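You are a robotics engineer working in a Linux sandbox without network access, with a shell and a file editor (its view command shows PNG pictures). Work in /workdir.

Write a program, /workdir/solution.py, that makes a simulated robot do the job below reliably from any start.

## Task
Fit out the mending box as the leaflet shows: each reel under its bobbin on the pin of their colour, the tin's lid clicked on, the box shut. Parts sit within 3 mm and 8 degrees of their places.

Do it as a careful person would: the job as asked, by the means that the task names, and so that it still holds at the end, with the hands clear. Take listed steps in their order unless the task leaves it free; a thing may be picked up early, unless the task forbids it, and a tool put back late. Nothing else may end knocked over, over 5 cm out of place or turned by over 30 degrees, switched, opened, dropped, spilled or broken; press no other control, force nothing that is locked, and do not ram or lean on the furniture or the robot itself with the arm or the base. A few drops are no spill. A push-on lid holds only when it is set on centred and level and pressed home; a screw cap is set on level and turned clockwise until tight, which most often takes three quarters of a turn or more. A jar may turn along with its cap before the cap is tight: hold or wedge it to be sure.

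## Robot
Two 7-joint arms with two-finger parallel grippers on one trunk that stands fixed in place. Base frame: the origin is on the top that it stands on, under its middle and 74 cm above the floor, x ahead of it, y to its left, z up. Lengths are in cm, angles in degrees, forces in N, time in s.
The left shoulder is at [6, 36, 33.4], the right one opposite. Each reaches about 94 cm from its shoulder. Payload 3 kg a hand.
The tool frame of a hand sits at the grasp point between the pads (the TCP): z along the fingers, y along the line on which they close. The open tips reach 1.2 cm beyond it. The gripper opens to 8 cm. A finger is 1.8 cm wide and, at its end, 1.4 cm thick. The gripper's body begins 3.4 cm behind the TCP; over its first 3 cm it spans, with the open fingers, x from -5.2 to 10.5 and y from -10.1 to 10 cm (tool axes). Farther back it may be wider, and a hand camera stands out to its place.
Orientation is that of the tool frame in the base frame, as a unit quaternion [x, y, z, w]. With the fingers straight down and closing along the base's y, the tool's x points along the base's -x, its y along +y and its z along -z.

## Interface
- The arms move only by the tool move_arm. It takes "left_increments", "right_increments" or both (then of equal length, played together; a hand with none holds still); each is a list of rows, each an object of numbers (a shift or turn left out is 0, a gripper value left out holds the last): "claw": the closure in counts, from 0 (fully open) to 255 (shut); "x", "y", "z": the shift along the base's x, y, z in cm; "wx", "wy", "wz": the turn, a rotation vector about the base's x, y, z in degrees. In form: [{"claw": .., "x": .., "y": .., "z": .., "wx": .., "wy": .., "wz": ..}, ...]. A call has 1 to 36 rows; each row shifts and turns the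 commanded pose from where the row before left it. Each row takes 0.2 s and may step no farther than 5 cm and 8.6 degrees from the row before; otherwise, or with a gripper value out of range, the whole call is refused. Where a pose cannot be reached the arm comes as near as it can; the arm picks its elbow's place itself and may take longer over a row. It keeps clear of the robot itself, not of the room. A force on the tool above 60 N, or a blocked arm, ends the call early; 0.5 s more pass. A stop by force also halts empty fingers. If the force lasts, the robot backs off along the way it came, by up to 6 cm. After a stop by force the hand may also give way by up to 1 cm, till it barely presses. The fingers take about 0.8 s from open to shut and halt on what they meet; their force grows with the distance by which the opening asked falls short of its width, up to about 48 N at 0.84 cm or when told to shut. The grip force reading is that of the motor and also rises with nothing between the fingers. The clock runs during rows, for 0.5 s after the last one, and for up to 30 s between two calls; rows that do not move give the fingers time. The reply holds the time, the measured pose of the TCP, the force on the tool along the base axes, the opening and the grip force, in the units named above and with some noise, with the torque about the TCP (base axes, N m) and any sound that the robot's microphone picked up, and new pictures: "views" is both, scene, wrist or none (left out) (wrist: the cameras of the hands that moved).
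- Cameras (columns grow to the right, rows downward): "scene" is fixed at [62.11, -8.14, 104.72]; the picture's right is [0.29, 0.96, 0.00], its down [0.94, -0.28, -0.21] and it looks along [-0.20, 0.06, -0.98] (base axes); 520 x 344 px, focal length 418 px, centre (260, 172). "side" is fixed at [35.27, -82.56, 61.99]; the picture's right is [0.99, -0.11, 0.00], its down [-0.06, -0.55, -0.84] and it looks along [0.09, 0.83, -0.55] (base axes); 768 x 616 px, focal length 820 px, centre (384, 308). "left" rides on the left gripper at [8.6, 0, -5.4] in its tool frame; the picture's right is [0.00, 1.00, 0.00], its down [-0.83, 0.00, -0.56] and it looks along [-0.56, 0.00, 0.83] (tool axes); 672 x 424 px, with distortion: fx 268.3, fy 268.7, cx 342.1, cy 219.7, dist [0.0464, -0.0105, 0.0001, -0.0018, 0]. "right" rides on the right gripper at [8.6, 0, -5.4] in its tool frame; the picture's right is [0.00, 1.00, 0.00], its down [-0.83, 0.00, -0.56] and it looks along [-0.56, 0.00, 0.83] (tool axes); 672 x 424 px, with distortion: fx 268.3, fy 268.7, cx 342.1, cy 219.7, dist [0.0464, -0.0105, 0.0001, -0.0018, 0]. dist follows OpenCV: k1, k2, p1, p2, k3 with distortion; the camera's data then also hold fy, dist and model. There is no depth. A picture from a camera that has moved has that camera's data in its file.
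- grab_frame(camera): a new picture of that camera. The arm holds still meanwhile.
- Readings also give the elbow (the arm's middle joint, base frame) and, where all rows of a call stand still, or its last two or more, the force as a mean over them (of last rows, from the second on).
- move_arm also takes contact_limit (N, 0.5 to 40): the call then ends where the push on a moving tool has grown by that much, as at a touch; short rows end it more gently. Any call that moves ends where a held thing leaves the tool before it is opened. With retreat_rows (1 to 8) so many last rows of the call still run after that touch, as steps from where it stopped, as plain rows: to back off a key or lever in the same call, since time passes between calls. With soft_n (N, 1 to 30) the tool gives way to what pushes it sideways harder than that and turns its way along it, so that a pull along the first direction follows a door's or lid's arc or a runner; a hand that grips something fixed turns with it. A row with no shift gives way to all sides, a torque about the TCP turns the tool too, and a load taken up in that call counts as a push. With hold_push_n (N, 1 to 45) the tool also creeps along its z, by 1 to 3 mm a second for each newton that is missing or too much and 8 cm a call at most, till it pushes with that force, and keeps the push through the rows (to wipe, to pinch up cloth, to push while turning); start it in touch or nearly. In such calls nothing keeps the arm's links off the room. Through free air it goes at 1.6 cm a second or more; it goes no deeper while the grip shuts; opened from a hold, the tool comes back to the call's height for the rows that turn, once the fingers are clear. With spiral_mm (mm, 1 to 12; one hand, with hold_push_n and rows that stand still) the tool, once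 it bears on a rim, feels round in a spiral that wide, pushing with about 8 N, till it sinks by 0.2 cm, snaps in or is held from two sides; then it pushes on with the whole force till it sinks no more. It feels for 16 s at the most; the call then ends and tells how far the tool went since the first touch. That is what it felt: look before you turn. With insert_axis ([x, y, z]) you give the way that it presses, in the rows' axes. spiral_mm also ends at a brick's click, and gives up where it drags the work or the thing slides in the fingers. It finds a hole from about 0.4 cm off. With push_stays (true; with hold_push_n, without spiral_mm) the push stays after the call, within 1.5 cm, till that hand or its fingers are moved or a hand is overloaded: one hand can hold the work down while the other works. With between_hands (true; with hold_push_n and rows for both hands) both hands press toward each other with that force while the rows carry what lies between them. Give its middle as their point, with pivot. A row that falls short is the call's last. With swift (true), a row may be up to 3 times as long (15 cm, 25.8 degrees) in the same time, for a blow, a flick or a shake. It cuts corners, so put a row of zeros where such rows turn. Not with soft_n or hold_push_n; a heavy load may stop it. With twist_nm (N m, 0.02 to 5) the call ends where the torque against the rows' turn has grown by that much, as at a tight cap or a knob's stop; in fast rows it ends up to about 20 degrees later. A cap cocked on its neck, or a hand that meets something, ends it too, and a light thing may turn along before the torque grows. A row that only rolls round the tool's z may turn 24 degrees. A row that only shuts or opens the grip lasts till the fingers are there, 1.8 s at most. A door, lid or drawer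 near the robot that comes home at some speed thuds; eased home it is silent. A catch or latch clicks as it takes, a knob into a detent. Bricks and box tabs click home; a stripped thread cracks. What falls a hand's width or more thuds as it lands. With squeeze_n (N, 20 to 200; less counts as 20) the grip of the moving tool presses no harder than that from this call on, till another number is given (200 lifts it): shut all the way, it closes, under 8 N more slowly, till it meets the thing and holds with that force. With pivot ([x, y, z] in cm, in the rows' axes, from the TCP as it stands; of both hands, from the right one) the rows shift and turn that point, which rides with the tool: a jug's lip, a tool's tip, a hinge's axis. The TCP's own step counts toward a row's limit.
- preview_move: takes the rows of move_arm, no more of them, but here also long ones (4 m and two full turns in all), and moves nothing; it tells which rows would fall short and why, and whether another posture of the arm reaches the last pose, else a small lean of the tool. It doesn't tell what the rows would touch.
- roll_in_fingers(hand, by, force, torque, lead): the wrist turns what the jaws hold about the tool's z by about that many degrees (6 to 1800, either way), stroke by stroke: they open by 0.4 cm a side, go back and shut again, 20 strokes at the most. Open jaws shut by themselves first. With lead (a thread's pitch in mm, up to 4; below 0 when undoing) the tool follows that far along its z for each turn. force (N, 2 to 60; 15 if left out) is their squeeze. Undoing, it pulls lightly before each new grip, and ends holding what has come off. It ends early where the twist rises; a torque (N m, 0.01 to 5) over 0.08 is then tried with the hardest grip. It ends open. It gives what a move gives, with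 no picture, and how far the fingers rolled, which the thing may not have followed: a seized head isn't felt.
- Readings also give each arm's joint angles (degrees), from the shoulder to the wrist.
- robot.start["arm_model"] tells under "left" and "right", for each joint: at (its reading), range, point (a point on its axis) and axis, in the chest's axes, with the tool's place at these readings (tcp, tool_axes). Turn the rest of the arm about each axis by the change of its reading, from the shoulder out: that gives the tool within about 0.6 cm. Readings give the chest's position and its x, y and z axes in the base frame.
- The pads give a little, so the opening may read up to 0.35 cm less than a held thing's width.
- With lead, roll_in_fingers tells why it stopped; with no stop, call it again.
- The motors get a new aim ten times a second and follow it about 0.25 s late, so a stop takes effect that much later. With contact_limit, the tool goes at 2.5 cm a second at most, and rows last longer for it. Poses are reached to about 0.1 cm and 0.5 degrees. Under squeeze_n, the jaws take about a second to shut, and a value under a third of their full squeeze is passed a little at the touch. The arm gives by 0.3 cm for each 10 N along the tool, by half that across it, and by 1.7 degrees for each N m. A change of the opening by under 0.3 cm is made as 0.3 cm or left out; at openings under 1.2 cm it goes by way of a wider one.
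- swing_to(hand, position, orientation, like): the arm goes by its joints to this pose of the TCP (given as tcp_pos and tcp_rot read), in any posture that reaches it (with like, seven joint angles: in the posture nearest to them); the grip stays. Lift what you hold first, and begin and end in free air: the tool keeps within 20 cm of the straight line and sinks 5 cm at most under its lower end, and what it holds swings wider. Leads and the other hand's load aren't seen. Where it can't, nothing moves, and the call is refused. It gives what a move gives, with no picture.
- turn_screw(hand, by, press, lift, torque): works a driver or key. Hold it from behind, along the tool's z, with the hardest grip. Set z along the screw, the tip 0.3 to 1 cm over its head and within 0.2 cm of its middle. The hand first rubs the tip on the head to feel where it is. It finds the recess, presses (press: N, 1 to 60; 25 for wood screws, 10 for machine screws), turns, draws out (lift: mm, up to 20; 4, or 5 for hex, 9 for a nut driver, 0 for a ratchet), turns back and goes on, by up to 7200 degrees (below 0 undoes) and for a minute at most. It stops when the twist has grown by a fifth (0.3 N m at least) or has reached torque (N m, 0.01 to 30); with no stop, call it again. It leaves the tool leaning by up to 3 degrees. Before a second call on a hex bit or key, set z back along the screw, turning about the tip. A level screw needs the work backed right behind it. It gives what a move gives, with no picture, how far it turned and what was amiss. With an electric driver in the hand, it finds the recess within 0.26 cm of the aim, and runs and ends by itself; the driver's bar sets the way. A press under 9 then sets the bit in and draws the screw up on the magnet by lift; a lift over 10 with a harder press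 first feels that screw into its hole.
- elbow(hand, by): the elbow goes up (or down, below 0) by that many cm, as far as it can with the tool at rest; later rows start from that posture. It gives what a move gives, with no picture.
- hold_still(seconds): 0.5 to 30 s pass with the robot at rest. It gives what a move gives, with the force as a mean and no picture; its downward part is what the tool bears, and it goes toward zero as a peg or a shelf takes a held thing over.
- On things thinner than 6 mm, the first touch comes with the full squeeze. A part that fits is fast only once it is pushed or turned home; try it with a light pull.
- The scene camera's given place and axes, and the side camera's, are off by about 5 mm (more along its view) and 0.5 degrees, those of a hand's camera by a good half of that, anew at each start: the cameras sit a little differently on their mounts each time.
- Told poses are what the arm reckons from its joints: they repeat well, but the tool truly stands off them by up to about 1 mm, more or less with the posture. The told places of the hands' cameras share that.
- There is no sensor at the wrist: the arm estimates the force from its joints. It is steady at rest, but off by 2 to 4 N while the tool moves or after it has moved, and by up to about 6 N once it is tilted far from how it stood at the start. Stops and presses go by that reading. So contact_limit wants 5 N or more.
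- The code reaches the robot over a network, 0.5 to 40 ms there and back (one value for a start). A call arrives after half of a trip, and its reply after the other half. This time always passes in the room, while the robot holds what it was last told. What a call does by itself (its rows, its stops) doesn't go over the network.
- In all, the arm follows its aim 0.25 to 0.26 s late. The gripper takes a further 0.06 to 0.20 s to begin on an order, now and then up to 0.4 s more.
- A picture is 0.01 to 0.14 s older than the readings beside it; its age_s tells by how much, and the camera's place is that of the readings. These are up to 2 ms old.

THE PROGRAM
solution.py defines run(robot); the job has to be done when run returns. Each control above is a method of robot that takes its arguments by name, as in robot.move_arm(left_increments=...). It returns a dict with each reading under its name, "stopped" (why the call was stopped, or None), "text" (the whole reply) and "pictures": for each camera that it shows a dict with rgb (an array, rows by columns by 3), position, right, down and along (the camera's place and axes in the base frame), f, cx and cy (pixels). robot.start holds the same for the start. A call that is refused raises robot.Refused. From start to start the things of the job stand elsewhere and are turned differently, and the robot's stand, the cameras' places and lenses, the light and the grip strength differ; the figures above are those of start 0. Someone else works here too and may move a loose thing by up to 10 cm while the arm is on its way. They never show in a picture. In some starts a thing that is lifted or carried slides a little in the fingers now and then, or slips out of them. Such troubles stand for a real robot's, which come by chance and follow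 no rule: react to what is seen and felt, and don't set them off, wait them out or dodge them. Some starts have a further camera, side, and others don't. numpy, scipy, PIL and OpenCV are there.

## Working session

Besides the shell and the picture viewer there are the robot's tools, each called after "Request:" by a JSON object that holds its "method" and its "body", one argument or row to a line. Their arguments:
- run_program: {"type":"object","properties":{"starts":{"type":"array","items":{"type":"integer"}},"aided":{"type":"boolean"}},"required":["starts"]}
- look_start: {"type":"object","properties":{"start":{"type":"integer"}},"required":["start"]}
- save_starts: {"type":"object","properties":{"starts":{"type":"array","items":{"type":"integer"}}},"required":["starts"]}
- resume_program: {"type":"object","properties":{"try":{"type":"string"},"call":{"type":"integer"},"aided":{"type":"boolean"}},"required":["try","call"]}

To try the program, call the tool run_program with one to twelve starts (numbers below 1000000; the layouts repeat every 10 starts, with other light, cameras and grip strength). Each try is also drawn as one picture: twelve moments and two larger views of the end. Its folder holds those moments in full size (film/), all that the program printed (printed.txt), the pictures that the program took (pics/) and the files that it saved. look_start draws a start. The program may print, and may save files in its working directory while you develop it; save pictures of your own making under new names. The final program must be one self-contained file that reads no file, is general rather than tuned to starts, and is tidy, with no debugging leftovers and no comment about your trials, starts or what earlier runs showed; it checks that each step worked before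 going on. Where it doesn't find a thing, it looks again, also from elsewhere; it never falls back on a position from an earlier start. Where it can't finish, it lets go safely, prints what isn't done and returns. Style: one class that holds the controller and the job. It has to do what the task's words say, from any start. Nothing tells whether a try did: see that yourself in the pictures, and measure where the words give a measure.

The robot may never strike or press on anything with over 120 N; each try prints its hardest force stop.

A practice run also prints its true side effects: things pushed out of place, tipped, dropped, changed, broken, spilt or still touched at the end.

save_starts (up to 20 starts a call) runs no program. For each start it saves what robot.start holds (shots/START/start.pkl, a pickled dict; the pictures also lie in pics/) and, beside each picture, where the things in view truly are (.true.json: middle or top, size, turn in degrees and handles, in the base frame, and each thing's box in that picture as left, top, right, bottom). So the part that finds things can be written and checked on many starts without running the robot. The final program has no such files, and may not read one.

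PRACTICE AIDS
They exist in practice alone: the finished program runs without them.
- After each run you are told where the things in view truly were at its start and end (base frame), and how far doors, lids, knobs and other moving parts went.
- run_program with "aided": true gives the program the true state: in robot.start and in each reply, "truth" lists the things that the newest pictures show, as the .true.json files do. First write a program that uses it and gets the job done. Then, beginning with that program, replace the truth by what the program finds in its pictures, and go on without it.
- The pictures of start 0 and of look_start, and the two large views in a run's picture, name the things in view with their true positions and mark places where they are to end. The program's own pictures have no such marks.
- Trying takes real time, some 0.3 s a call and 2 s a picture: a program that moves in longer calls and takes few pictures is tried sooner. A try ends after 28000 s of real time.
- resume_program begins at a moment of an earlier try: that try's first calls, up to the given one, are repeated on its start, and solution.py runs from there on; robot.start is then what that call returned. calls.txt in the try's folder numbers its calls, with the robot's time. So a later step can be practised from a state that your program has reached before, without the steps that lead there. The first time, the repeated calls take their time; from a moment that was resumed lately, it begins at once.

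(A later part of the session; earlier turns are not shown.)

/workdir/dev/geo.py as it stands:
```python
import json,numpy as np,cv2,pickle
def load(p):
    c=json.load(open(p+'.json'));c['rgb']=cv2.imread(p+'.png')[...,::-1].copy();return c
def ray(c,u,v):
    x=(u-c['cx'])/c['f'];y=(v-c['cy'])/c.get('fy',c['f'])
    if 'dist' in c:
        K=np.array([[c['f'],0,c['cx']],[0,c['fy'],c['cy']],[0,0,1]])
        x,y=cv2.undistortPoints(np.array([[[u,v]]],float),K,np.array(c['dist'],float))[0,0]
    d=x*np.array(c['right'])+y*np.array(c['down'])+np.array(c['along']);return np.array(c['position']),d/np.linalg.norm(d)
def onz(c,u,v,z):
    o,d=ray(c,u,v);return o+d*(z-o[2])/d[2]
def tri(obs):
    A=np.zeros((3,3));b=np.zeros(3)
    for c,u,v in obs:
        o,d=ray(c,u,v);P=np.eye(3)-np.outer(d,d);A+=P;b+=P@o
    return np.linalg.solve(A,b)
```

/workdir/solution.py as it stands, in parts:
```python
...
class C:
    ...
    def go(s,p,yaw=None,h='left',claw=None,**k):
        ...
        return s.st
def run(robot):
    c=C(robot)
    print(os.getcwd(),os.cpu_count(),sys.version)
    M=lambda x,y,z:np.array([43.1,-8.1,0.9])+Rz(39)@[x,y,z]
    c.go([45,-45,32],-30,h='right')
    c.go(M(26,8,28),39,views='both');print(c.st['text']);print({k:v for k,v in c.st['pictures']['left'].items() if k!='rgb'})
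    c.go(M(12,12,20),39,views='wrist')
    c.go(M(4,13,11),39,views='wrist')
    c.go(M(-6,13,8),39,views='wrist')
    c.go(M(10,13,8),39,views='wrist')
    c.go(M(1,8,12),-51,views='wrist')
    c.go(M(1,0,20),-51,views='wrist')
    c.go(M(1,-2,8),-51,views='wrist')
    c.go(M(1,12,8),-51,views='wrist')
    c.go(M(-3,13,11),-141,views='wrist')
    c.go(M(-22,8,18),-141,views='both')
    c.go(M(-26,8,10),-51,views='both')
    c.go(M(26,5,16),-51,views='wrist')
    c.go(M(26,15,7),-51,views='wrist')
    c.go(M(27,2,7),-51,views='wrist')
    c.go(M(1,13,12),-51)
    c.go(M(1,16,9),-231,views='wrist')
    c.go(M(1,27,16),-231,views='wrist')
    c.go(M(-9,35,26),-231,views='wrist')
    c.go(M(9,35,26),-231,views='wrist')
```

View /workdir/dev/a.png

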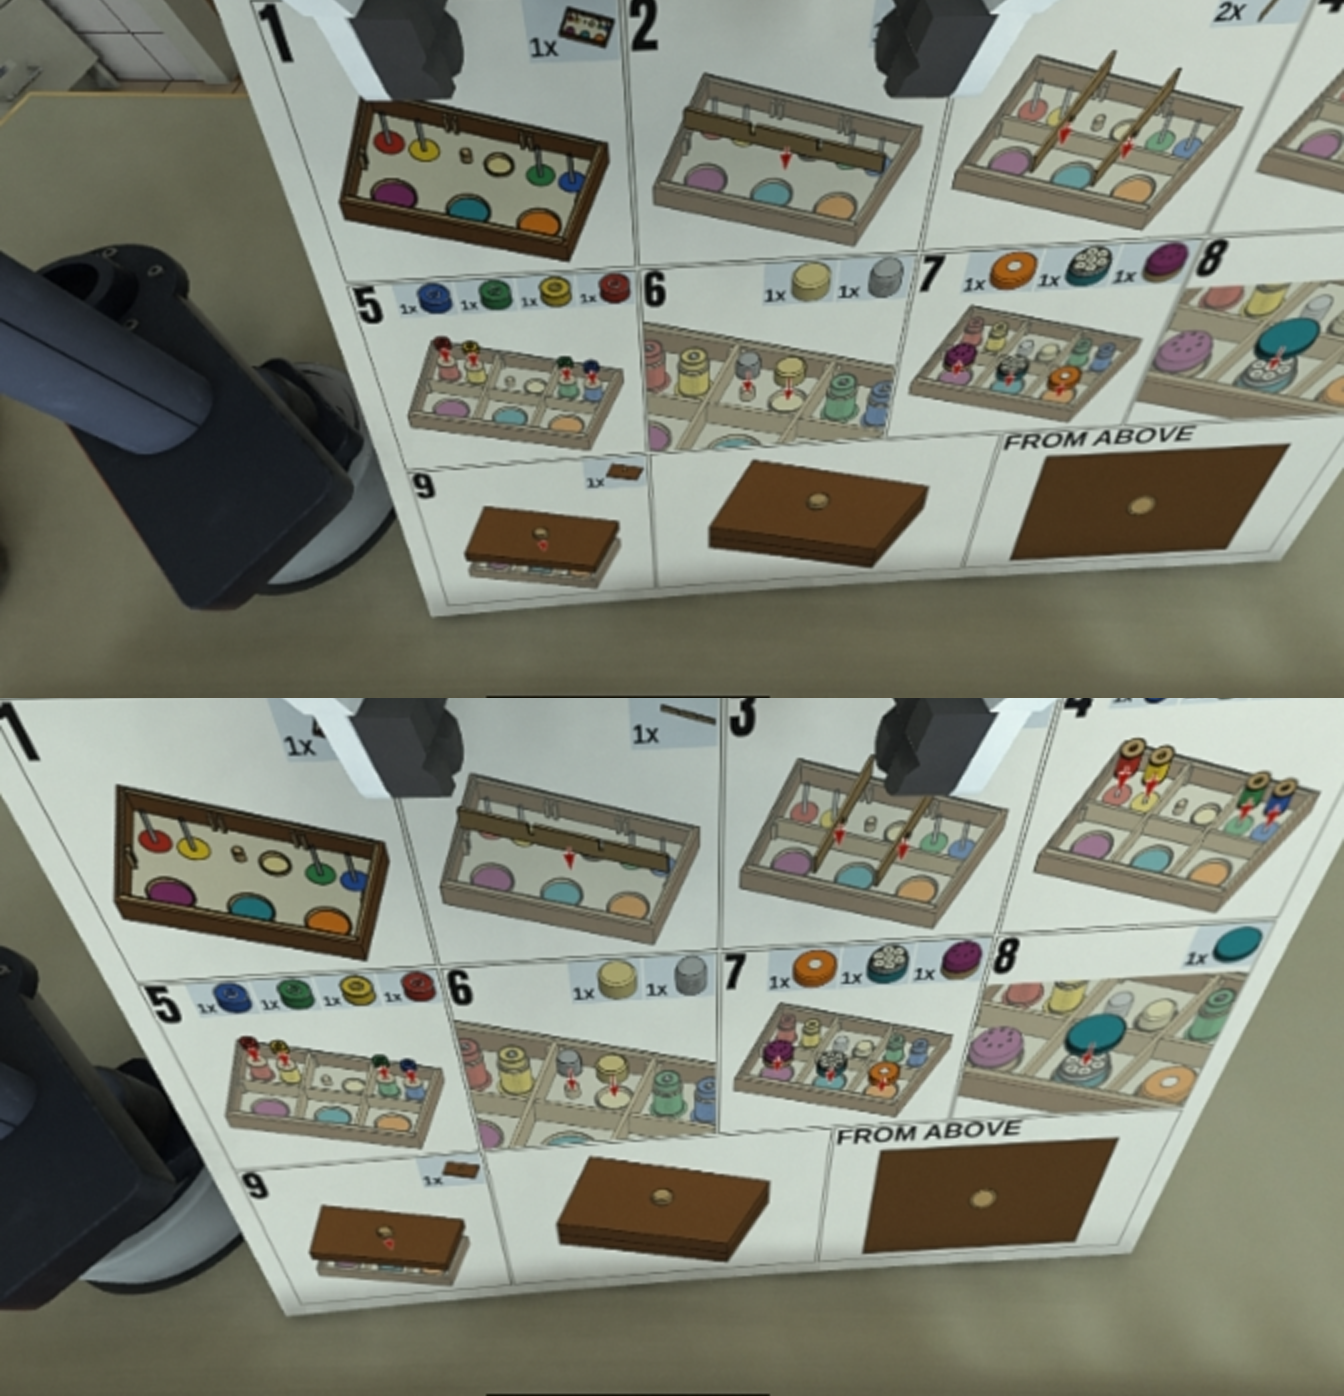

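```bash
cd /workdir; python3 - <<'E'
import sys;sys.path.insert(0,'dev')
from geo import *
from scipy.spatial.transform import Rotation as Rot
for s in range(0,20,2):
    d=pickle.load(open(f'shots/{s}/start.pkl','rb'))
    h='left'
    c=d['pictures'][h];R=np.array(d['arm_model'][h]['tool_axes']).T
    print(s,np.round(R.T@(c['position']-np.array(d[h+'_tcp_pos'])),2),np.round(R.T@c['right'],4),np.round(R.T@c['along'],4),c['f'],c['fy'],c['cx'],c['cy'],c['dist'],c['rgb'].shape, d['pictures']['scene']['rgb'].shape,d['pictures']['scene']['f'])
a=np.radians(39);R=np.array([[np.cos(a),np.sin(a),0],[-np.sin(a),np.cos(a),0],[0,0,1]])
m=lambda p:np.round(R@(p-[43.1,-8.1,0.9]),2)
C={n:load(f'data/ex0/{n:03d}_left') for n in (2,3,4,7,8,12,11,15,16,18,20,22)}
off={2:(0,0),3:(806,0),4:(0,509),7:(806,509),8:(0,1018),12:(806,1018),11:(0,0),15:(806,0),16:(0,509),18:(806,509),20:(0,1018),22:(806,1018)}
def T(name,*o): print(name,m(tri([(C[n],(u-off[n][0])/1.2,(v-off[n][1])/1.2) for n,u,v in o])))
T('green',(4,472,772),(7,1306,691),(12,1348,1170),(22,1112,1285))
T('blue',(7,1294,766),(12,1443,1170),(22,1042,1285))
T('yellow',(12,1019,1170),(22,1355,1285))
T('red',(12,920,1168),(22,1425,1285))
T('greentip',(7,1343,751),(12,1407,1224),(22,1081,1354),(8,585,1041))
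T('bluetip',(7,1321,842),(12,1548,1223),(22,987,1354))
T('pegtop',(4,495,629),(12,1133,1184),(22,1271,1299),(8,331,1047))
T('waxring',(4,483,700),(12,1229,1175),(22,1200,1290))
T('teal ring',(4,325,665),(8,388,1221),(12,1192,1325),(22,1240,1122))
T('orange ring',(4,345,799),(8,535,1220),(12,1348,1325),(7,1122,734))
T('purple ring',(8,237,1220),(12,1032,1325),(22,1457,1120))
T('corner',(4,283,885),(7,1031,856),(8,615,1311),(12,1436,1425))
T('corner',(8,157,1313),(12,947,1426))
T('corner',(7,1392,853),(22,990,1387),(3,1341,191))
T('knob',(15,1211,276),(16,381,806))
E
```

```text
0 [ 8.61 -0.03 -5.46] [ 3.e-04  1.e+00 -1.e-04] [-5.621e-01  2.000e-04  8.272e-01] 268.3 268.7 342.1 219.7 [ 0.0464 -0.0105  0.0001 -0.0018  0.    ] (424, 672, 3) (344, 520, 3) 418.1
2 [ 8.46 -0.06 -5.2 ] [-8.e-04  1.e+00  5.e-04] [-5.623e-01 -8.000e-04  8.270e-01] 268.3 268.7 342.1 219.7 [ 0.0464 -0.0105  0.0001 -0.0018  0.    ] (424, 672, 3) (344, 520, 3) 417.2
4 [ 8.62 -0.05 -5.45] [ 0.0018  1.     -0.0011] [-0.5634  0.002   0.8262] 268.3 268.7 342.1 219.7 [ 0.0464 -0.0105  0.0001 -0.0018  0.    ] (424, 672, 3) (344, 520, 3) 462.8
6 [ 8.64 -0.05 -5.44] [-8.e-04  1.e+00 -9.e-04] [-5.620e-01  4.000e-04  8.271e-01] 268.3 268.7 342.1 219.7 [ 0.0464 -0.0105  0.0001 -0.0018  0.    ] (424, 672, 3) (344, 520, 3) 390.9
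8 [ 8.63 -0.04 -5.47] [-1.e-04  1.e+00 -2.e-04] [-5.617e-01  2.000e-04  8.273e-01] 268.3 268.7 342.1 219.7 [ 0.0464 -0.0105  0.0001 -0.0018  0.    ] (424, 672, 3) (344, 520, 3) 428.7
10 [ 8.61 -0.06 -5.51] [-8.0e-04  1.0e+00 -1.1e-03] [-5.628e-01  3.000e-04  8.267e-01] 268.3 268.7 342.1 219.7 [ 0.0464 -0.0105  0.0001 -0.0018  0.    ] (424, 672, 3) (344, 520, 3) 472.6
12 [ 8.65 -0.06 -5.48] [-5.e-04  1.e+00  1.e-04] [-5.631e-01 -4.000e-04  8.264e-01] 268.3 268.7 342.1 219.7 [ 0.0464 -0.0105  0.0001 -0.0018  0.    ] (424, 672, 3) (344, 520, 3) 424.8
14 [ 8.61 -0.04 -5.48] [-7.e-04  1.e+00  8.e-04] [-0.5636 -0.001   0.8261] 268.3 268.7 342.1 219.7 [ 0.0464 -0.0105  0.0001 -0.0018  0.    ] (424, 672, 3) (344, 520, 3) 429.7
16 [ 8.65 -0.05 -5.46] [7.e-04 1.e+00 2.e-04] [-5.633e-01  3.000e-04  8.263e-01] 268.3 268.7 342.1 219.7 [ 0.0464 -0.0105  0.0001 -0.0018  0.    ] (424, 672, 3) (344, 520, 3) 392.8
18 [ 8.62 -0.04 -5.49] [-0.0011  1.      0.0016] [-0.5638 -0.0018  0.8258] 268.3 268.7 342.1 219.7 [ 0.0464 -0.0105  0.0001 -0.0018  0.    ] (424, 672, 3) (344, 520, 3) 442.0
green [ 6.39 16.89  0.18]
blue [10.09 16.91  0.21]
yellow [-6.42 17.    0.46]
red [-10.03  17.01   0.47]
greentip [ 6.32 16.91  5.14]
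bluetip [10.08 16.85  5.15]
pegtop [-1.92 16.85  1.67]
waxring [ 1.68 16.9   0.71]
teal ring [-0.14  9.11  0.58]
orange ring [8.12 8.94 0.38]
purple ring [-8.44  9.24  0.58]
corner [12.19  5.22  3.73]
corner [-12.4    5.35   3.8 ]
corner [12.05 20.51  3.95]
knob [-27.07   8.2    5.16]
```

```bash
cd /workdir; cat > dev/crop.py <<'E'
import sys,cv2,numpy as np
# crop.py out cols size file:u:v:half ...
out,cols,size=sys.argv[1],int(sys.argv[2]),int(sys.argv[3])
T=[]
for a in sys.argv[4:]:
    f,u,v,h=a.split(':');u,v,h=float(u),float(v),float(h)
    s=size/(2*h);i=cv2.imread(f)
    t=cv2.warpAffine(i,np.array([[s,0,size/2-s*u],[0,s,size/2-s*v]]),(size,size),flags=cv2.INTER_CUBIC)
    cv2.putText(t,a[-30:],(2,12),0,0.4,(0,255,255),1);T.append(t)
while len(T)%cols:T.append(np.zeros_like(T[0]))
cv2.imwrite(out,np.vstack([np.hstack(T[i:i+cols]) for i in range(0,len(T),cols)]))
E
D=data/ex0; python3 dev/crop.py dev/a.png 4 380 $D/007_left.png:150:110:45 $D/007_left.png:340:260:35 $D/016_left.png:570:240:50 $D/012_left.png:480:155:45 $D/011_left.png:410:195:35 $D/020_left.png:324:146:62 $D/020_left.png:300:268:90 $D/016_left.png:317:240:45 $D/018_left.png:270:160:55 $D/018_left.png:297:250:28 $D/020_left.png:515:150:80 $D/011_left.png:505:265:30
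```

```text
(no output)
```

View /workdir/dev/a.png

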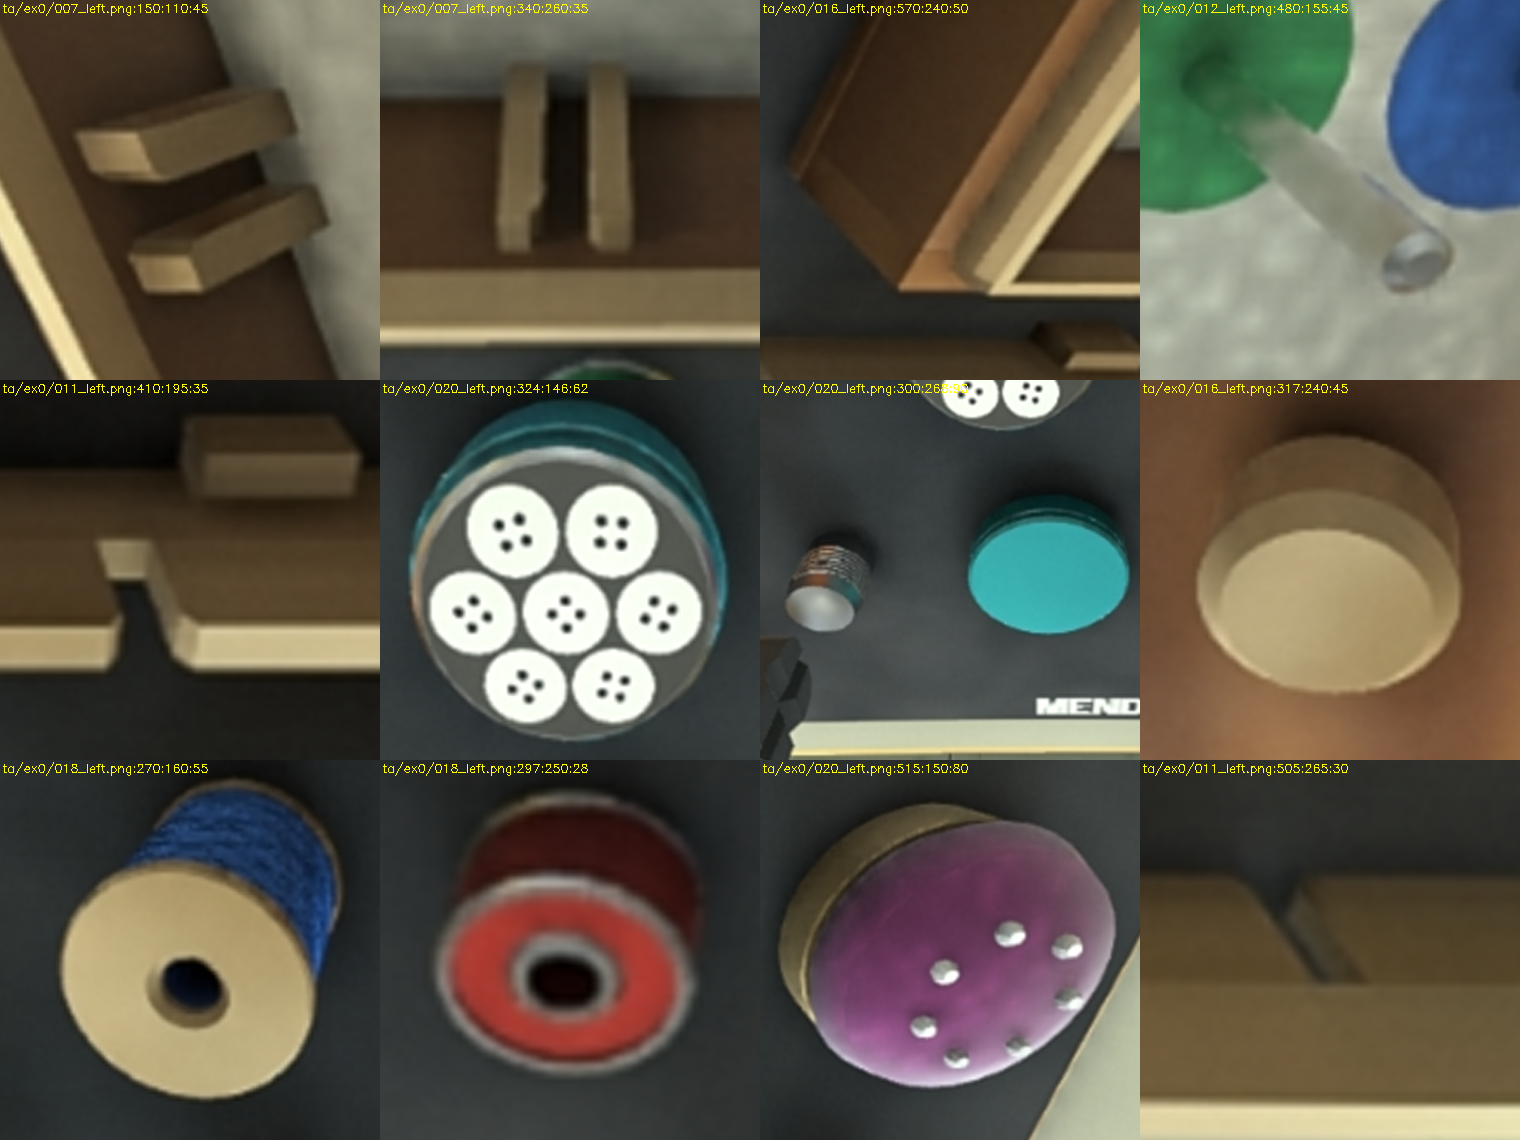

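```bash
cd /workdir; cat > dev/meas.py <<'E'
import json,numpy as np,cv2
from types import SimpleNamespace as NS
from scipy.spatial.transform import Rotation as Rot
from scipy.optimize import least_squares
def Rz(a): a=np.radians(a);return np.array([[np.cos(a),-np.sin(a),0],[np.sin(a),np.cos(a),0],[0,0,1]])
def rv(v): return cv2.Rodrigues(np.radians(np.asarray(v,float)))[0]
def loadcam(p):
    c=json.load(open(p+'.json'))
    R=np.array([c['right'],c['down'],c['along']]).T;u,_,vt=np.linalg.svd(R)
    return NS(R=u@vt,p=np.array(c['position']),f=np.array([c['f'],c.get('fy',c['f'])]),c=np.array([c['cx'],c['cy']]),dist=np.array(c.get('dist',[0]*5),float),img=cv2.imread(p+'.png')[...,::-1].astype(np.float32),name=p)
def moved(c,m):
    d=NS(**vars(c));d.R=c.R@rv(m[3:6]);d.p=c.p+c.R@m[:3];return d
def project(c,P):
    Q=(P-c.p)@c.R;z=np.maximum(Q[...,2],1e-3);x=Q[...,0]/z;y=Q[...,1]/z
    k1,k2,p1,p2,k3=c.dist;r=np.minimum(x*x+y*y,4);g=1+r*(k1+r*(k2+r*k3))
    return np.stack([x*g+2*p1*x*y+p2*(r+2*x*x),y*g+p1*(r+2*y*y)+2*p2*x*y],-1)*c.f+c.c
def circle(x,y,z,r,n=48):
    a=np.arange(n)*2*np.pi/n;return np.c_[x+r*np.cos(a),y+r*np.sin(a),z+0*a],np.c_[-np.sin(a),np.cos(a),0*a]
def seg(a,b,n,m=0.03):
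    a=np.array(a,float);b=np.array(b,float);t=np.linspace(m,1-m,n)[:,None];d=(b-a)/np.linalg.norm(b-a);return a+t*(b-a),np.tile(d,(n,1))
def cat(L): return np.vstack([l[0] for l in L]),np.vstack([l[1] for l in L])
def rect(hx,hy,z,n=30,x=0,y=0):
    q=[(x-hx,y-hy,z),(x+hx,y-hy,z),(x+hx,y+hy,z),(x-hx,y+hy,z)];return cat([seg(q[i],q[(i+1)%4],n) for i in range(4)])
def edges(c,P,T,W,pol=None):
    uv=project(c,P);t=project(c,P+0.01*T)-uv;t/=np.linalg.norm(t,axis=1,keepdims=True)+1e-12;n=np.c_[-t[:,1],t[:,0]]
    s=np.arange(-W-1,W+1.01,0.25)
    prof=0
    for o in(-1,0,1):
        q=(uv[:,None]+s[None,:,None]*n[:,None]+o*t[:,None]).clip(-9,2000).astype(np.float32)
        prof=prof+cv2.remap(c.img,q[...,0],q[...,1],cv2.INTER_CUBIC,borderMode=cv2.BORDER_REPLICATE)/3
    d=prof[:,6:]-prof[:,:-6];s=s[3:-3];g=np.linalg.norm(d,axis=2)
    pk=(g[:,1:-1]>=g[:,:-2])&(g[:,1:-1]>g[:,2:])
    sc=np.sqrt(g[:,1:-1])*pk*np.exp(-0.5*(s[1:-1]/(0.7*W))**2)
    if pol is not None: sc*=(pol[:,None]*d.sum(2)[:,1:-1]<=0)
    k=sc.argmax(1)+1;i=np.arange(len(P))
    a,b,e=g[i,k-1],g[i,k],g[i,k+1];off=s[k]+0.25*0.5*(a-e)/np.minimum(a-2*b+e,-1e-6)
    h,w=c.img.shape[:2]
    ok=(sc.max(1)>0)&(b>12)&(uv[:,0]>4)&(uv[:,0]<w-4)&(uv[:,1]>5)&(uv[:,1]<h-4)&((P-c.p)@c.R[:,2]>2)
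    ok&=~((uv[:,1]>295)&((uv[:,0]<240)|(uv[:,0]>435)))
    return uv+off[:,None]*n,n,ok
def overlay(c,P,sc=2,col=(255,0,255),pts=None):
    im=cv2.resize(c.img[...,::-1].clip(0,255).astype(np.uint8),None,fx=sc,fy=sc,interpolation=cv2.INTER_CUBIC)
    for u,v in (project(c,P)+.5)*sc-.5:
        if abs(u)<1e4 and abs(v)<1e4: cv2.circle(im,(int(u*16),int(v*16)),14,col,-1,cv2.LINE_AA,4)
    return im
E
cat > dev/boxfit.py <<'E'
import sys;sys.path.insert(0,'dev')
from meas import *
import pickle
ids=[3,4,5,7,8,10,11,12,14,22]
C=[loadcam(f'data/ex0/{n:03d}_left') for n in ids]
o=np.array([43.1,-8.1,0.9])+Rz(39)@[0,12.95,0]
G=dict(x=o[0],y=o[1],z=1.3,yaw=38.7,d0=-10.05,d1=-6.4,d2=6.4,d3=10.05,dy=3.95,dr=1.5,rx0=-8.25,rx1=0,rx2=8.25,ry=-3.9,rr0=2.5,rr1=2.5,rr2=2.55,rz=0.4,wx=1.75,wr=1.6,wz=.4,lx=12.25,ly=7.7,lz=3.5,lix=12.05,liy=7.5)
def model(g):
    L=[circle(g[f'd{i}'],g['dy'],0,g['dr']) for i in range(4)]
    L+=[rect(g['lx'],g['ly'],g['lz']),rect(g['lix'],g['liy'],g['lz'])]
    pol=np.concatenate([np.zeros(48*4),np.ones(120),-np.ones(120)])
    P,T=cat(L);R=Rz(g['yaw']);return P@R.T+[g['x'],g['y'],g['z']],T@R.T,pol
K=[k for k in G if k[0] not in 'rw'];x=np.r_[[G[k] for k in K],np.zeros(6),np.zeros(6*len(C))];nk=len(K)
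def cams(x): return [moved(moved(c,x[nk:nk+6]),x[nk+6+6*i:nk+12+6*i]) for i,c in enumerate(C)]
for it,W in enumerate((9,7,5,4,3,2,2,2,1.5)):
    P,T,pol=model(dict(zip(K,x)));E=[edges(c,P,T,W,pol) for c in cams(x)]
    sp=1e-3 if it<7 else 1
    def res(x):
        P=model(dict(zip(K,x)))[0]
        return np.concatenate([((project(c,P)-uv)*n).sum(1)[ok] for c,(uv,n,ok) in zip(cams(x),E)]+[x[nk:nk+6]*.3,x[nk+6:]*3/sp])
    w=np.ones_like(res(x));npri=6+6*len(C)
    for _ in range(3):
        r=res(x);w[:-npri]=1/np.sqrt(1+(r[:-npri]/(W/6))**2)
        x=least_squares(lambda x:w*res(x),x,max_nfev=3,method='trf').x
    r=res(x)[:-npri];print(W,len(r),np.median(abs(r)))
    if it in(6,8):print({k:round(float(v),3) for k,v in zip(K,x)},np.round(x[nk:nk+6],3))
print(np.round(x[nk+6:].reshape(-1,6),3))
g=dict(zip(K,x));pickle.dump((g,x[nk:nk+6],dict(zip(ids,cams(x)))),open('dev/box0.pkl','wb'))
P=model(g)[0];cv2.imwrite('dev/a.png',np.vstack([overlay(cams(x)[i],P)[:700] for i in(3,7)]))
E
python3 dev/boxfit.py
```

```text
9 2235 0.43787141376517863
7 2255 0.22596743440014783
5 2219 0.20442165651127595
4 2192 0.19067736409314398
3 2166 0.18297352903201336
2 2143 0.17224743657472263
2 2141 0.17213688697978632
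{'x': 34.842, 'y': 2.055, 'z': 1.909, 'yaw': 38.897, 'd0': -9.905, 'd1': -6.299, 'd2': 6.305, 'd3': 9.903, 'dy': 3.853, 'dr': 1.54, 'lx': 12.214, 'ly': 7.702, 'lz': 3.375, 'lix': 11.99, 'liy': 7.486} [ 0.251  0.232 -0.339 -0.29  -0.015  0.264]
2 2139 0.10724610690006602
1.5 2097 0.09970728155093841
{'x': 34.867, 'y': 2.056, 'z': 1.478, 'yaw': 38.953, 'd0': -9.909, 'd1': -6.309, 'd2': 6.303, 'd3': 9.905, 'dy': 3.856, 'dr': 1.542, 'lx': 12.219, 'ly': 7.717, 'lz': 3.38, 'lix': 11.995, 'liy': 7.495} [ 0.243  0.018  0.011 -0.245  0.02   0.215]
[[-0.016 -0.001  0.009 -0.059  0.063  0.043]
 [-0.006 -0.012  0.007 -0.023 -0.035 -0.061]
 [-0.006  0.002 -0.012 -0.006 -0.055 -0.06 ]
 [-0.018  0.006 -0.011 -0.023  0.033 -0.025]
 [ 0.005 -0.001  0.012 -0.067  0.019  0.055]
 [ 0.021  0.016  0.009 -0.006 -0.009  0.033]
 [-0.    -0.017 -0.009  0.003 -0.012  0.022]
 [-0.005 -0.023 -0.008 -0.079  0.044  0.058]
 [ 0.007 -0.001 -0.016  0.082  0.04  -0.028]
 [ 0.023  0.029  0.021  0.176 -0.089 -0.034]]
```

View /workdir/dev/a.png

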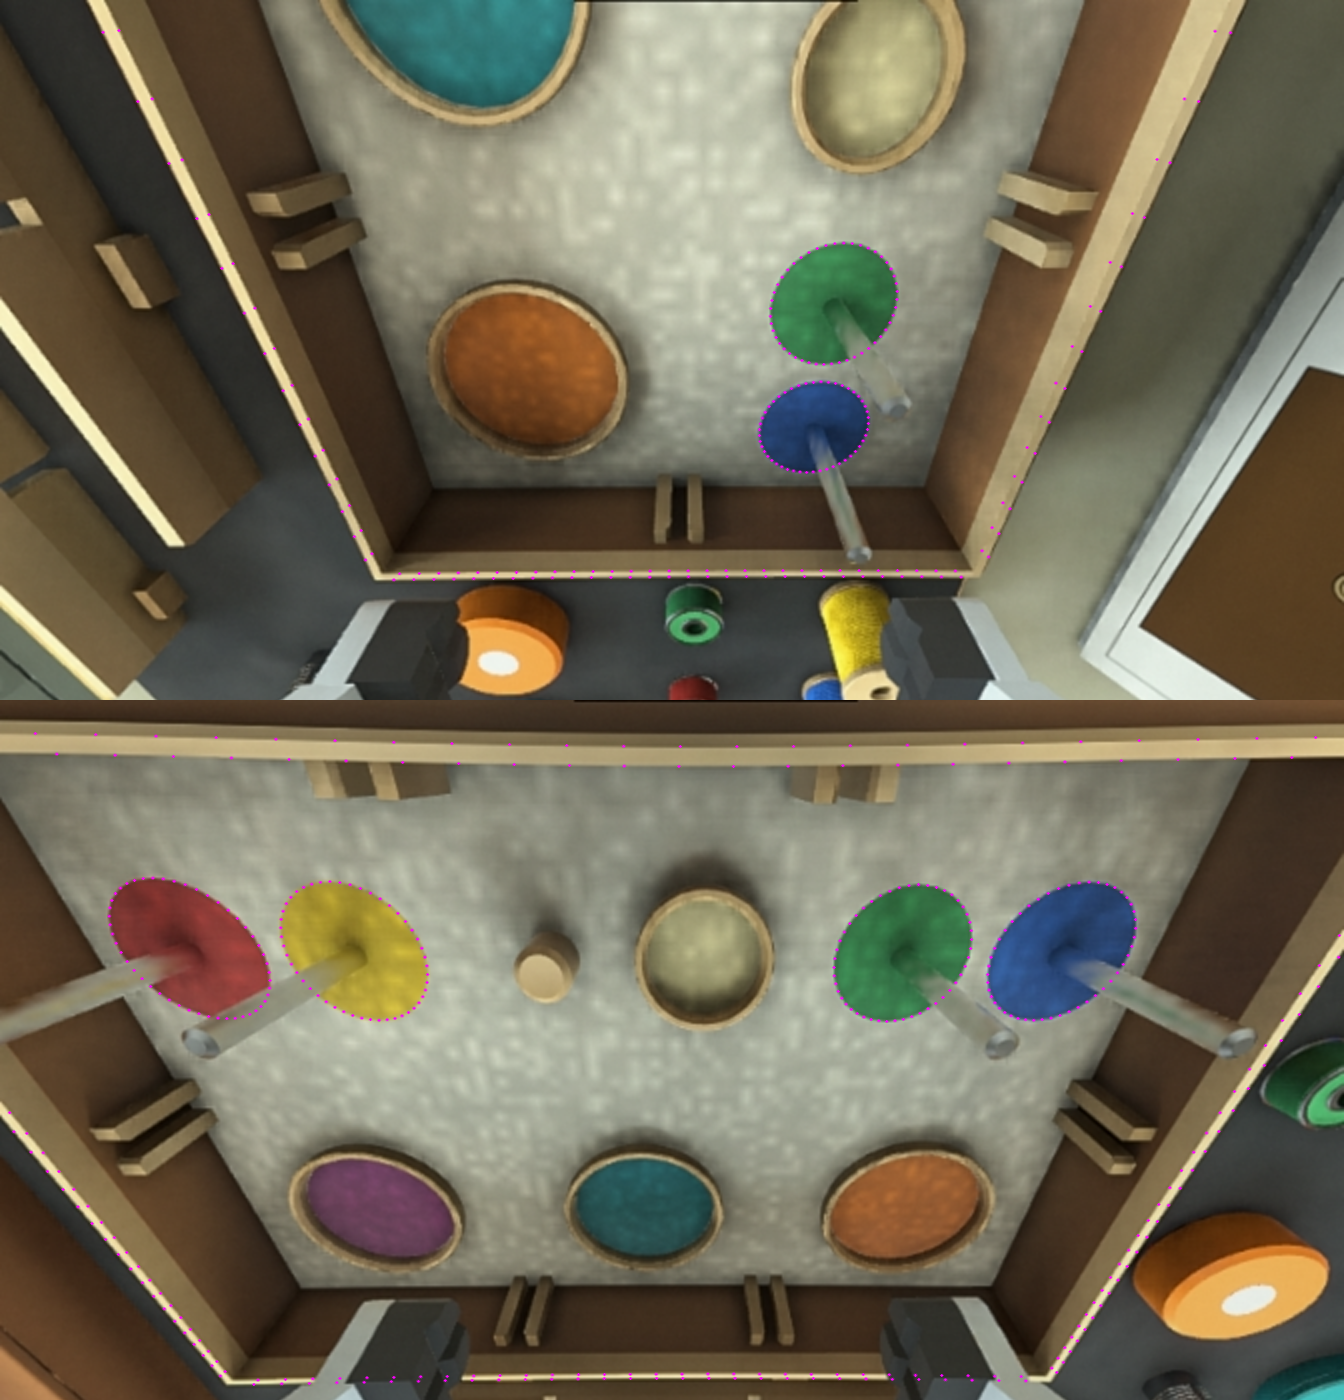

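```bash
cd /workdir; cat >> dev/meas.py <<'E'
def fitmodel(cams,model,G,Ws=(4,3,2,1.5,1.5),frame=None):
    K=list(G);x=np.array([G[k] for k in K],float)
    def M(x):
        o=model(NS(**dict(zip(K,x))));P,T=o[:2];pol=o[2] if len(o)>2 else None
        if frame is not None: P=P@frame[0].T+frame[1];T=T@frame[0].T
        return P,T,pol
    for W in Ws:
        P,T,pol=M(x);E=[edges(c,P,T,W,pol) for c in cams];x0=x.copy()
        def res(x):
            P=M(x)[0];return np.concatenate([((project(c,P)-uv)*n).sum(1)[ok] for c,(uv,n,ok) in zip(cams,E)]+[(x-x0)*.1])
        x=least_squares(res,x,loss='cauchy',f_scale=W/6).x
    r=res(x);print({k:round(float(v),3) for k,v in zip(K,x)},len(r),round(np.median(abs(r)),2));return M(x)[0]
def rays(c,uv):
    K=np.array([[c.f[0],0,c.c[0]],[0,c.f[1],c.c[1]],[0,0,1]]);q=cv2.undistortPoints(np.array(uv,float).reshape(-1,1,2),K,c.dist)[:,0]
    return np.c_[q,np.ones(len(q))]@c.R.T
def tri(obs):
    A=np.zeros((3,3));b=np.zeros(3)
    for c,u,v in obs:
        d=rays(c,[u,v])[0];d/=np.linalg.norm(d);P=np.eye(3)-np.outer(d,d);A+=P;b+=P@c.p
    return np.linalg.solve(A,b)
def inframe(c,R,p):
    d=NS(**vars(c));d.R=R.T@c.R;d.p=R.T@(c.p-p);return d
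def onplane(c,uv,ax,val):
    d=rays(c,uv);return c.p+d*((val-c.p[ax])/d[:,ax])[:,None]
E
python3 - <<'E'
import sys;sys.path.insert(0,'dev')
from meas import *
import pickle
np.set_printoptions(precision=3,suppress=True)
g,m,C=pickle.load(open('dev/box0.pkl','rb'))
C={k:inframe(c,Rz(g['yaw']),np.array([g['x'],g['y'],g['z']-0.02])) for k,c in C.items()}
A=list(C.values())
def ring(g):
    P,T=cat([circle(g.x,g.y,g.z,g.ro),circle(g.x,g.y,g.z,g.ri)]);return P,T,np.r_[np.ones(48),-np.ones(48)]
for x,y,r in((-8.1,-3.85,2.45),(0,-3.85,2.4),(8.1,-3.85,2.5),(1.8,3.85,1.55)):
    fitmodel(A,ring,dict(x=x,y=y,z=.45,ro=r,ri=r-.17))
fitmodel(A,lambda g:rect(g.x,g.y,g.z),dict(x=12,y=7.5,z=0))
cr=lambda u0,v0,h,U,V:[u0+(U-190)*h/190,v0+(V-190)*h/190]
print('pin tip',onplane(C[12],[cr(480,155,45,1418-1140,262),cr(480,155,45,1382-1140,265),cr(480,155,45,1452-1140,255)],1,3.85),onplane(C[7],[[858/2,555/2]],0,9.9))
print('guide front',onplane(C[7],[cr(340,260,35,U-380,V) for U,V in((503,65),(548,65),(588,65),(627,65),(498,210),(530,210),(543,185),(600,210),(634,210))],0,11.5))
print('guide back',onplane(C[7],[cr(340,260,35,U-380,V) for U,V in((497,250),(530,250),(600,250),(634,250),(560,270),(560,97))],0,12))
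print('guide side',onplane(C[7],[cr(150,110,45,U,V) for U,V in((77,135),(135,128),(160,178),(105,180),(130,255),(185,255),(205,292))],2,2.6))
print('guide foot',onplane(C[7],[cr(150,110,45,U,V) for U,V in((280,90),(298,132),(315,185),(328,222))],2,0))
print('peg',tri([(C[12],544/2,(978-700)/2),(C[4],495/1.2,(629-509)/1.2),(C[22],(1271-806)/1.2,(1299-1018)/1.2)]))
fitmodel(A,lambda g:circle(g.x,g.y,g.z,g.r),dict(x=-1.8,y=3.85,z=1.3,r=.45),Ws=(3,2,1.5))
fitmodel([C[10],C[11],C[12]],lambda g:cat([seg((-10,-g.y,g.z),(10,-g.y,g.z),30)]),dict(y=8.1,z=2.8))
c=inframe(moved(loadcam('data/ex0/016_left'),m),Rz(g['yaw']),np.array([g['x'],g['y'],g['z']-0.02]))
for xx in(-12.5,-12.6,-12.7):print(onplane(c,[cr(570,240,50,U-760,V) for U,V in((790,168),(898,290),(990,293))],0,xx))
E
python3 - <<'E'
s=open('solution.py').read()
s=s[:s.index('def run')]+'''
def run(robot):
    c=C(robot)
    M=lambda x,y,z:np.array([43.1,-8.1,0.9])+Rz(39)@[x,y,z]
    c.go([45,-45,32],-30,h='right')
    for x,y,z,a in [(26.5,7,6,39),(27,-1,5,39),(21.5,-1,5,-51),(27.5,-1,3.2,-51),(34,-1,5,-51),(34,6.5,6,-51),(26.5,6.5,5.2,-51),(19,6.5,5.2,-51),(24,13.5,5.2,-51),(29.5,19.5,6,-51),(24,16,7,-141),(24,4,7,-141),(26,8,7,-200),(26,20,7,-200)]:
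        c.go(M(x,y,8),a); c.go(M(x,y,z),a,views='wrist')
    c.go(M(26,10,10),-51)
    # touch the table and mat with shut fingers
    c.go(M(26,-6,6),-51)
    for cl in(60,120,180,220,255):
        c.go(c.p['left'],claw=cl);s=c.go(c.p['left'],views='wrist');print(cl,s['left_gripper_width'],s['left_grasp_force'])
    c.go(M(26,-6,1.8))
    for z in np.arange(1.6,0.7,-.1):
        c.go(M(26,-6,z));s=robot.hold_still(seconds=0.5);print('   ',s['left_mean force'],s['left_tcp_pos'])
    c.go(M(26,-6,3))
    s=robot.move_arm(left_increments=[dict(z=-.15)]*16,contact_limit=6);print(s['text']);print({k:v for k,v in s.items() if k not in('text',)})
    s=robot.move_arm(left_increments=[dict(z=1)]*3);print(s['left_tcp_pos'])
'''
open('solution.py','w').write(s)
E
```

```text
{'x': -8.108, 'y': -3.847, 'z': 0.496, 'ro': 2.408, 'ri': 2.263} 531 0.22
{'x': -0.001, 'y': -3.849, 'z': 0.49, 'ro': 2.408, 'ri': 2.269} 662 0.19
{'x': 8.094, 'y': -3.847, 'z': 0.505, 'ro': 2.506, 'ri': 2.364} 706 0.23
{'x': 1.699, 'y': 3.838, 'z': 0.482, 'ro': 1.569, 'ri': 1.414} 553 0.21
{'x': 11.988, 'y': 7.49, 'z': 0.038} 647 0.11
pin tip [[6.336 3.85  4.806]
 [6.046 3.85  4.855]
 [6.65  3.85  4.684]] [[9.9   3.836 4.885]]
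guide front [[11.5   -0.698  0.057]
 [11.5   -0.196  0.061]
 [11.5    0.251  0.064]
 [11.5    0.686  0.066]
 [11.5   -0.651  2.363]
 [11.5   -0.336  2.366]
 [11.5   -0.215  2.009]
 [11.5    0.353  2.37 ]
 [11.5    0.688  2.372]]
guide back [[12.    -0.676  2.41 ]
 [12.    -0.345  2.412]
 [12.     0.355  2.417]
 [12.     0.696  2.418]
 [12.    -0.042  2.686]
 [12.    -0.067  0.012]]
guide side [[ 3.345 -7.342  2.6  ]
 [ 3.285 -6.86   2.6  ]
 [ 3.664 -6.826  2.6  ]
 [ 3.686 -7.278  2.6  ]
 [ 4.292 -7.344  2.6  ]
 [ 4.286 -6.883  2.6  ]
 [ 4.602 -6.844  2.6  ]]
guide foot [[ 3.377 -7.059  0.   ]
 [ 3.761 -7.023  0.   ]
 [ 4.269 -7.033  0.   ]
 [ 4.64  -7.028  0.   ]]
peg [-1.811  3.774  1.263]
{'x': -1.799, 'y': 3.854, 'z': 1.398, 'r': 0.46} 270 0.09
{'y': 7.854, 'z': 3.169} 80 0.19
[[-12.5    -8.434  -0.697]
 [-12.5    -8.551   2.403]
 [-12.5    -7.403   3.638]]
[[-12.6    -8.344  -0.58 ]
 [-12.6    -8.46    2.496]
 [-12.6    -7.321   3.723]]
[[-12.7    -8.254  -0.463]
 [-12.7    -8.37    2.59 ]
 [-12.7    -7.239   3.807]]
```

Request:
{"method": "run_program", "body": {
  "starts": [0],
  "aided": true
}}

```text
start 0: the program ran to its end; ended at 91 s after 63 calls; force stops 0; side effects: none; picture: runs/003_start0/film.png
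truly, at the start (base frame, cm): long divider middle [43.1, -8.1, 2.4], turned 39.0 degrees; short divider middle [41.0, -16.9, 2.4], turned 39.0 degrees; short divider middle [55.3, -5.3, 2.4], turned 39.0 degrees; red cotton reel middle [53.7, 25.6, 2.7], turned 39.0 degrees; red wound bobbin middle [53.0, 17.4, 1.5], turned 39.0 degrees; yellow cotton reel middle [44.8, 18.4, 2.7], turned 39.0 degrees; yellow wound bobbin middle [61.9, 24.5, 1.5], turned 39.0 degrees; green cotton reel middle [58.1, 29.2, 2.7], turned 39.0 degrees; green wound bobbin middle [48.6, 13.8, 1.5], turned 39.0 degrees; blue cotton reel middle [49.3, 22.0, 2.7], turned 39.0 degrees; blue wound bobbin middle [57.5, 20.9, 1.5], turned 39.0 degrees; pincushion middle [65.4, 18.4, 2.6], turned 39.0 degrees; round tape measure middle [53.8, 9.0, 1.8], turned 39.0 degrees; thread wax cake middle [70.2, 12.6, 1.8], turned 39.0 degrees; button tin middle [59.6, 13.7, 2.0], turned 39.0 degrees; thimble middle [60.5, 4.7, 2.0], turned 39.0 degrees
truly, at the end (base frame, cm): long divider middle [43.1, -8.1, 2.4], turned 39.0 degrees; short divider middle [41.0, -16.9, 2.4], turned 39.0 degrees; short divider middle [55.3, -5.3, 2.4], turned 39.0 degrees; red cotton reel middle [53.7, 25.6, 2.7], turned 39.0 degrees; red wound bobbin middle [53.0, 17.4, 1.5], turned 39.0 degrees; yellow cotton reel middle [44.8, 18.4, 2.7], turned 39.0 degrees; yellow wound bobbin middle [61.9, 24.5, 1.5], turned 39.0 degrees; green cotton reel middle [58.1, 29.2, 2.7], turned 39.0 degrees; green wound bobbin middle [48.6, 13.8, 1.5], turned 39.0 degrees; blue cotton reel middle [49.3, 22.0, 2.7], turned 39.0 degrees; blue wound bobbin middle [57.5, 20.9, 1.5], turned 39.0 degrees; pincushion middle [65.4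, 18.4, 2.6], turned 39.0 degrees; round tape measure middle [53.8, 9.0, 1.8], turned 39.0 degrees; thread wax cake middle [70.2, 12.6, 1.8], turned 39.0 degrees; button tin middle [59.6, 13.7, 2.0], turned 39.0 degrees; thimble middle [60.5, 4.7, 2.0], turned 39.0 degrees
 allow a turn about the tool's z of": [210.0, -160.0], 'chest position': [0.01, -0.01, 33.42], 'chest axes': [[1.0, 0.0, 0.0], [0.0, 1.0, 0.0], [0.0, 0.0, 1.0]], 'stopped in row 15 (left hand)': "the force on the tool changed by as much as was asked; the commanded pose now lies on the row's line, as far along as the tool got", 'truth': [{'name': 'long divider', 'centre': [43.1, -8.1, 2.4], 'size': [23.9, 0.4, 3.0], 'yaw': 39.0, 'tilt': 0, 'foot_top_z': [0.9, 3.9]}, {'name': 'short divider', 'centre': [41.0, -16.9, 2.4], 'size': [14.9, 0.4, 3.0], 'yaw': 39.0, 'tilt': 0, 'foot_top_z': [0.9, 3.9]}, {'name': 'short divider', 'centre': [55.3, -5.3, 2.4], 'size': [14.9, 0.4, 3.0], 'yaw': 39.0, 'tilt': 0, 'foot_top_z': [0.9, 3.9]}, {'name': 'red cotton reel', 'centre': [53.7, 25.6, 2.7], 'size': [2.5, 2.5, 3.6], 'yaw': 39.0, 'tilt': 0, 'foot_top_z': [0.9, 4.5]}, {'name': 'red wound bobbin', 'centre': [53.0, 17.4, 1.5], 'size': [2.1, 2.1, 1.2], 'yaw': 39.0, 'tilt': 0, 'foot_top_z': [0.9, 2.1]}, {'name': 'yellow cotton reel', 'centre': [44.8, 18.4, 2.7], 'size': [2.5, 2.5, 3.6], 'yaw': 39.0, 'tilt': 0, 'foot_top_z': [0.9, 4.5]}, {'name': 'yellow wound bobbin', 'centre': [61.9, 24.5, 1.5], 'size': [2.1, 2.1, 1.2], 'yaw': 39.0, 'tilt': 0, 'foot_top_z': [0.9, 2.1]}, {'name': 'green cotton reel', 'centre': [58.1, 29.2, 2.7], 'size': [2.5, 2.5, 3.6], 'yaw': 39.0, 'tilt': 0, 'foot_top_z': [0.9, 4.5]}, {'name': 'green wound bobbin', 'centre': [48.6, 13.8, 1.5], 'size': [2.1, 2.1, 1.2], 'yaw': 39.0, 'tilt': 0, 'foot_top_z':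 [0.9, 2.1]}, {'name': 'blue cotton reel', 'centre': [49.3, 22.0, 2.7], 'size': [2.5, 2.5, 3.6], 'yaw': 39.0, 'tilt': 0, 'foot_top_z': [0.9, 4.5]}, {'name': 'blue wound bobbin', 'centre': [57.5, 20.9, 1.5], 'size': [2.1, 2.1, 1.2], 'yaw': 39.0, 'tilt': 0, 'foot_top_z': [0.9, 2.1]}, {'name': 'pincushion', 'centre': [65.4, 18.4, 2.6], 'size': [4.3, 4.3, 3.5], 'yaw': 39.0, 'tilt': 0, 'foot_top_z': [0.9, 4.4]}, {'name': 'round tape measure', 'centre': [53.8, 9.0, 1.8], 'size': [4.4, 4.4, 1.8], 'yaw': 39.0, 'tilt': 0, 'foot_top_z': [0.9, 2.7]}, {'name': 'thread wax cake', 'centre': [70.2, 12.6, 1.8], 'size': [2.5, 2.5, 1.8], 'yaw': 39.0, 'tilt': 0, 'foot_top_z': [0.9, 2.7]}, {'name': 'button tin', 'centre': [59.6, 13.7, 2.0], 'size': [4.2, 4.2, 2.3], 'yaw': 39.0, 'tilt': 0, 'foot_top_z': [0.9, 3.2]}, {'name': 'thimble', 'centre': [60.5, 4.7, 2.0], 'size': [1.9, 1.9, 2.2], 'yaw': 39.0, 'tilt': 0, 'foot_top_z': [0.9, 3.1]}], 'pictures': {}}
[67.05, 3.59, 5.06]
```

```bash
cd /workdir; cp -r runs/003_start0/pics data/ex1; ls data/ex1/*left.png | tr '\n' ' '; grep -v truth runs/003_start0/printed.txt | tail -n +31 | grep -v '^left \[' | grep -v '^right' | cut -c1-200; F=($(ls data/ex1/*left.png)); A=""; for i in 1 2 3 4 5 6 7 8 9 10 17 19; do A="$A ${F[$i]}:340:270:95"; done; python3 dev/crop.py dev/a.png 4 380 $A
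```

```text
data/ex1/000_left.png data/ex1/004_left.png data/ex1/006_left.png data/ex1/009_left.png data/ex1/011_left.png data/ex1/014_left.png data/ex1/016_left.png data/ex1/019_left.png data/ex1/021_left.png data/ex1/024_left.png data/ex1/026_left.png data/ex1/029_left.png data/ex1/031_left.png data/ex1/034_left.png data/ex1/036_left.png data/ex1/041_left.png data/ex1/044_left.png data/ex1/046_left.png data/ex1/048_left.png data/ex1/051_left.png 60 6.12 0.0
120 4.22 0.1
180 2.39 0.1
220 1.1 0.1
255 0.0 37.4
    [-2.96, 0.89, 1.23] [67.05, 3.55, 2.52]
    [-2.91, 0.62, 1.77] [67.04, 3.55, 2.42]
    [-0.84, 0.59, 1.04] [67.04, 3.53, 2.3]
    [-1.28, 0.63, 0.87] [67.02, 3.52, 2.19]
    [-2.03, 1.74, 0.77] [67.05, 3.53, 2.11]
    [-1.56, 1.06, 3.39] [67.06, 3.53, 2.08]
    [-2.11, 1.43, 4.23] [67.06, 3.53, 2.08]
    [-3.26, 2.05, 6.35] [67.06, 3.53, 2.08]
    [-4.37, 2.71, 8.43] [67.06, 3.53, 2.08]
clock: 89.8
left_tcp_pos: [67.06, 3.59, 2.06]
left_tcp_rot: [0.432, 0.902, 0.0, -0.002]
left_ft_force: [-2.9, 0.8, 0.0]
left_wrist_torque: [-0.06, -0.21, 0.3]
left_gripper_width: 0.0
left_grasp_force: 37.1
left_joint angles: [11.6, 52.8, 19.1, 89.2, -22.8, 42.2, -10.3]
left_elbow: [34.69, 27.4, 46.3]
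left joints allow a turn about the tool's z of: [210.0, -160.0]
chest position: [0.01, -0.01, 33.42]
chest axes: [[1.0, 0.0, 0.0], [0.0, 1.0, 0.0], [0.0, 0.0, 1.0]]
stopped in row 15 (left hand): the force on the tool changed by as much as was asked; the commanded pose now lies on the row's line, as far along as the tool got
[67.05, 3.59, 5.06]
```

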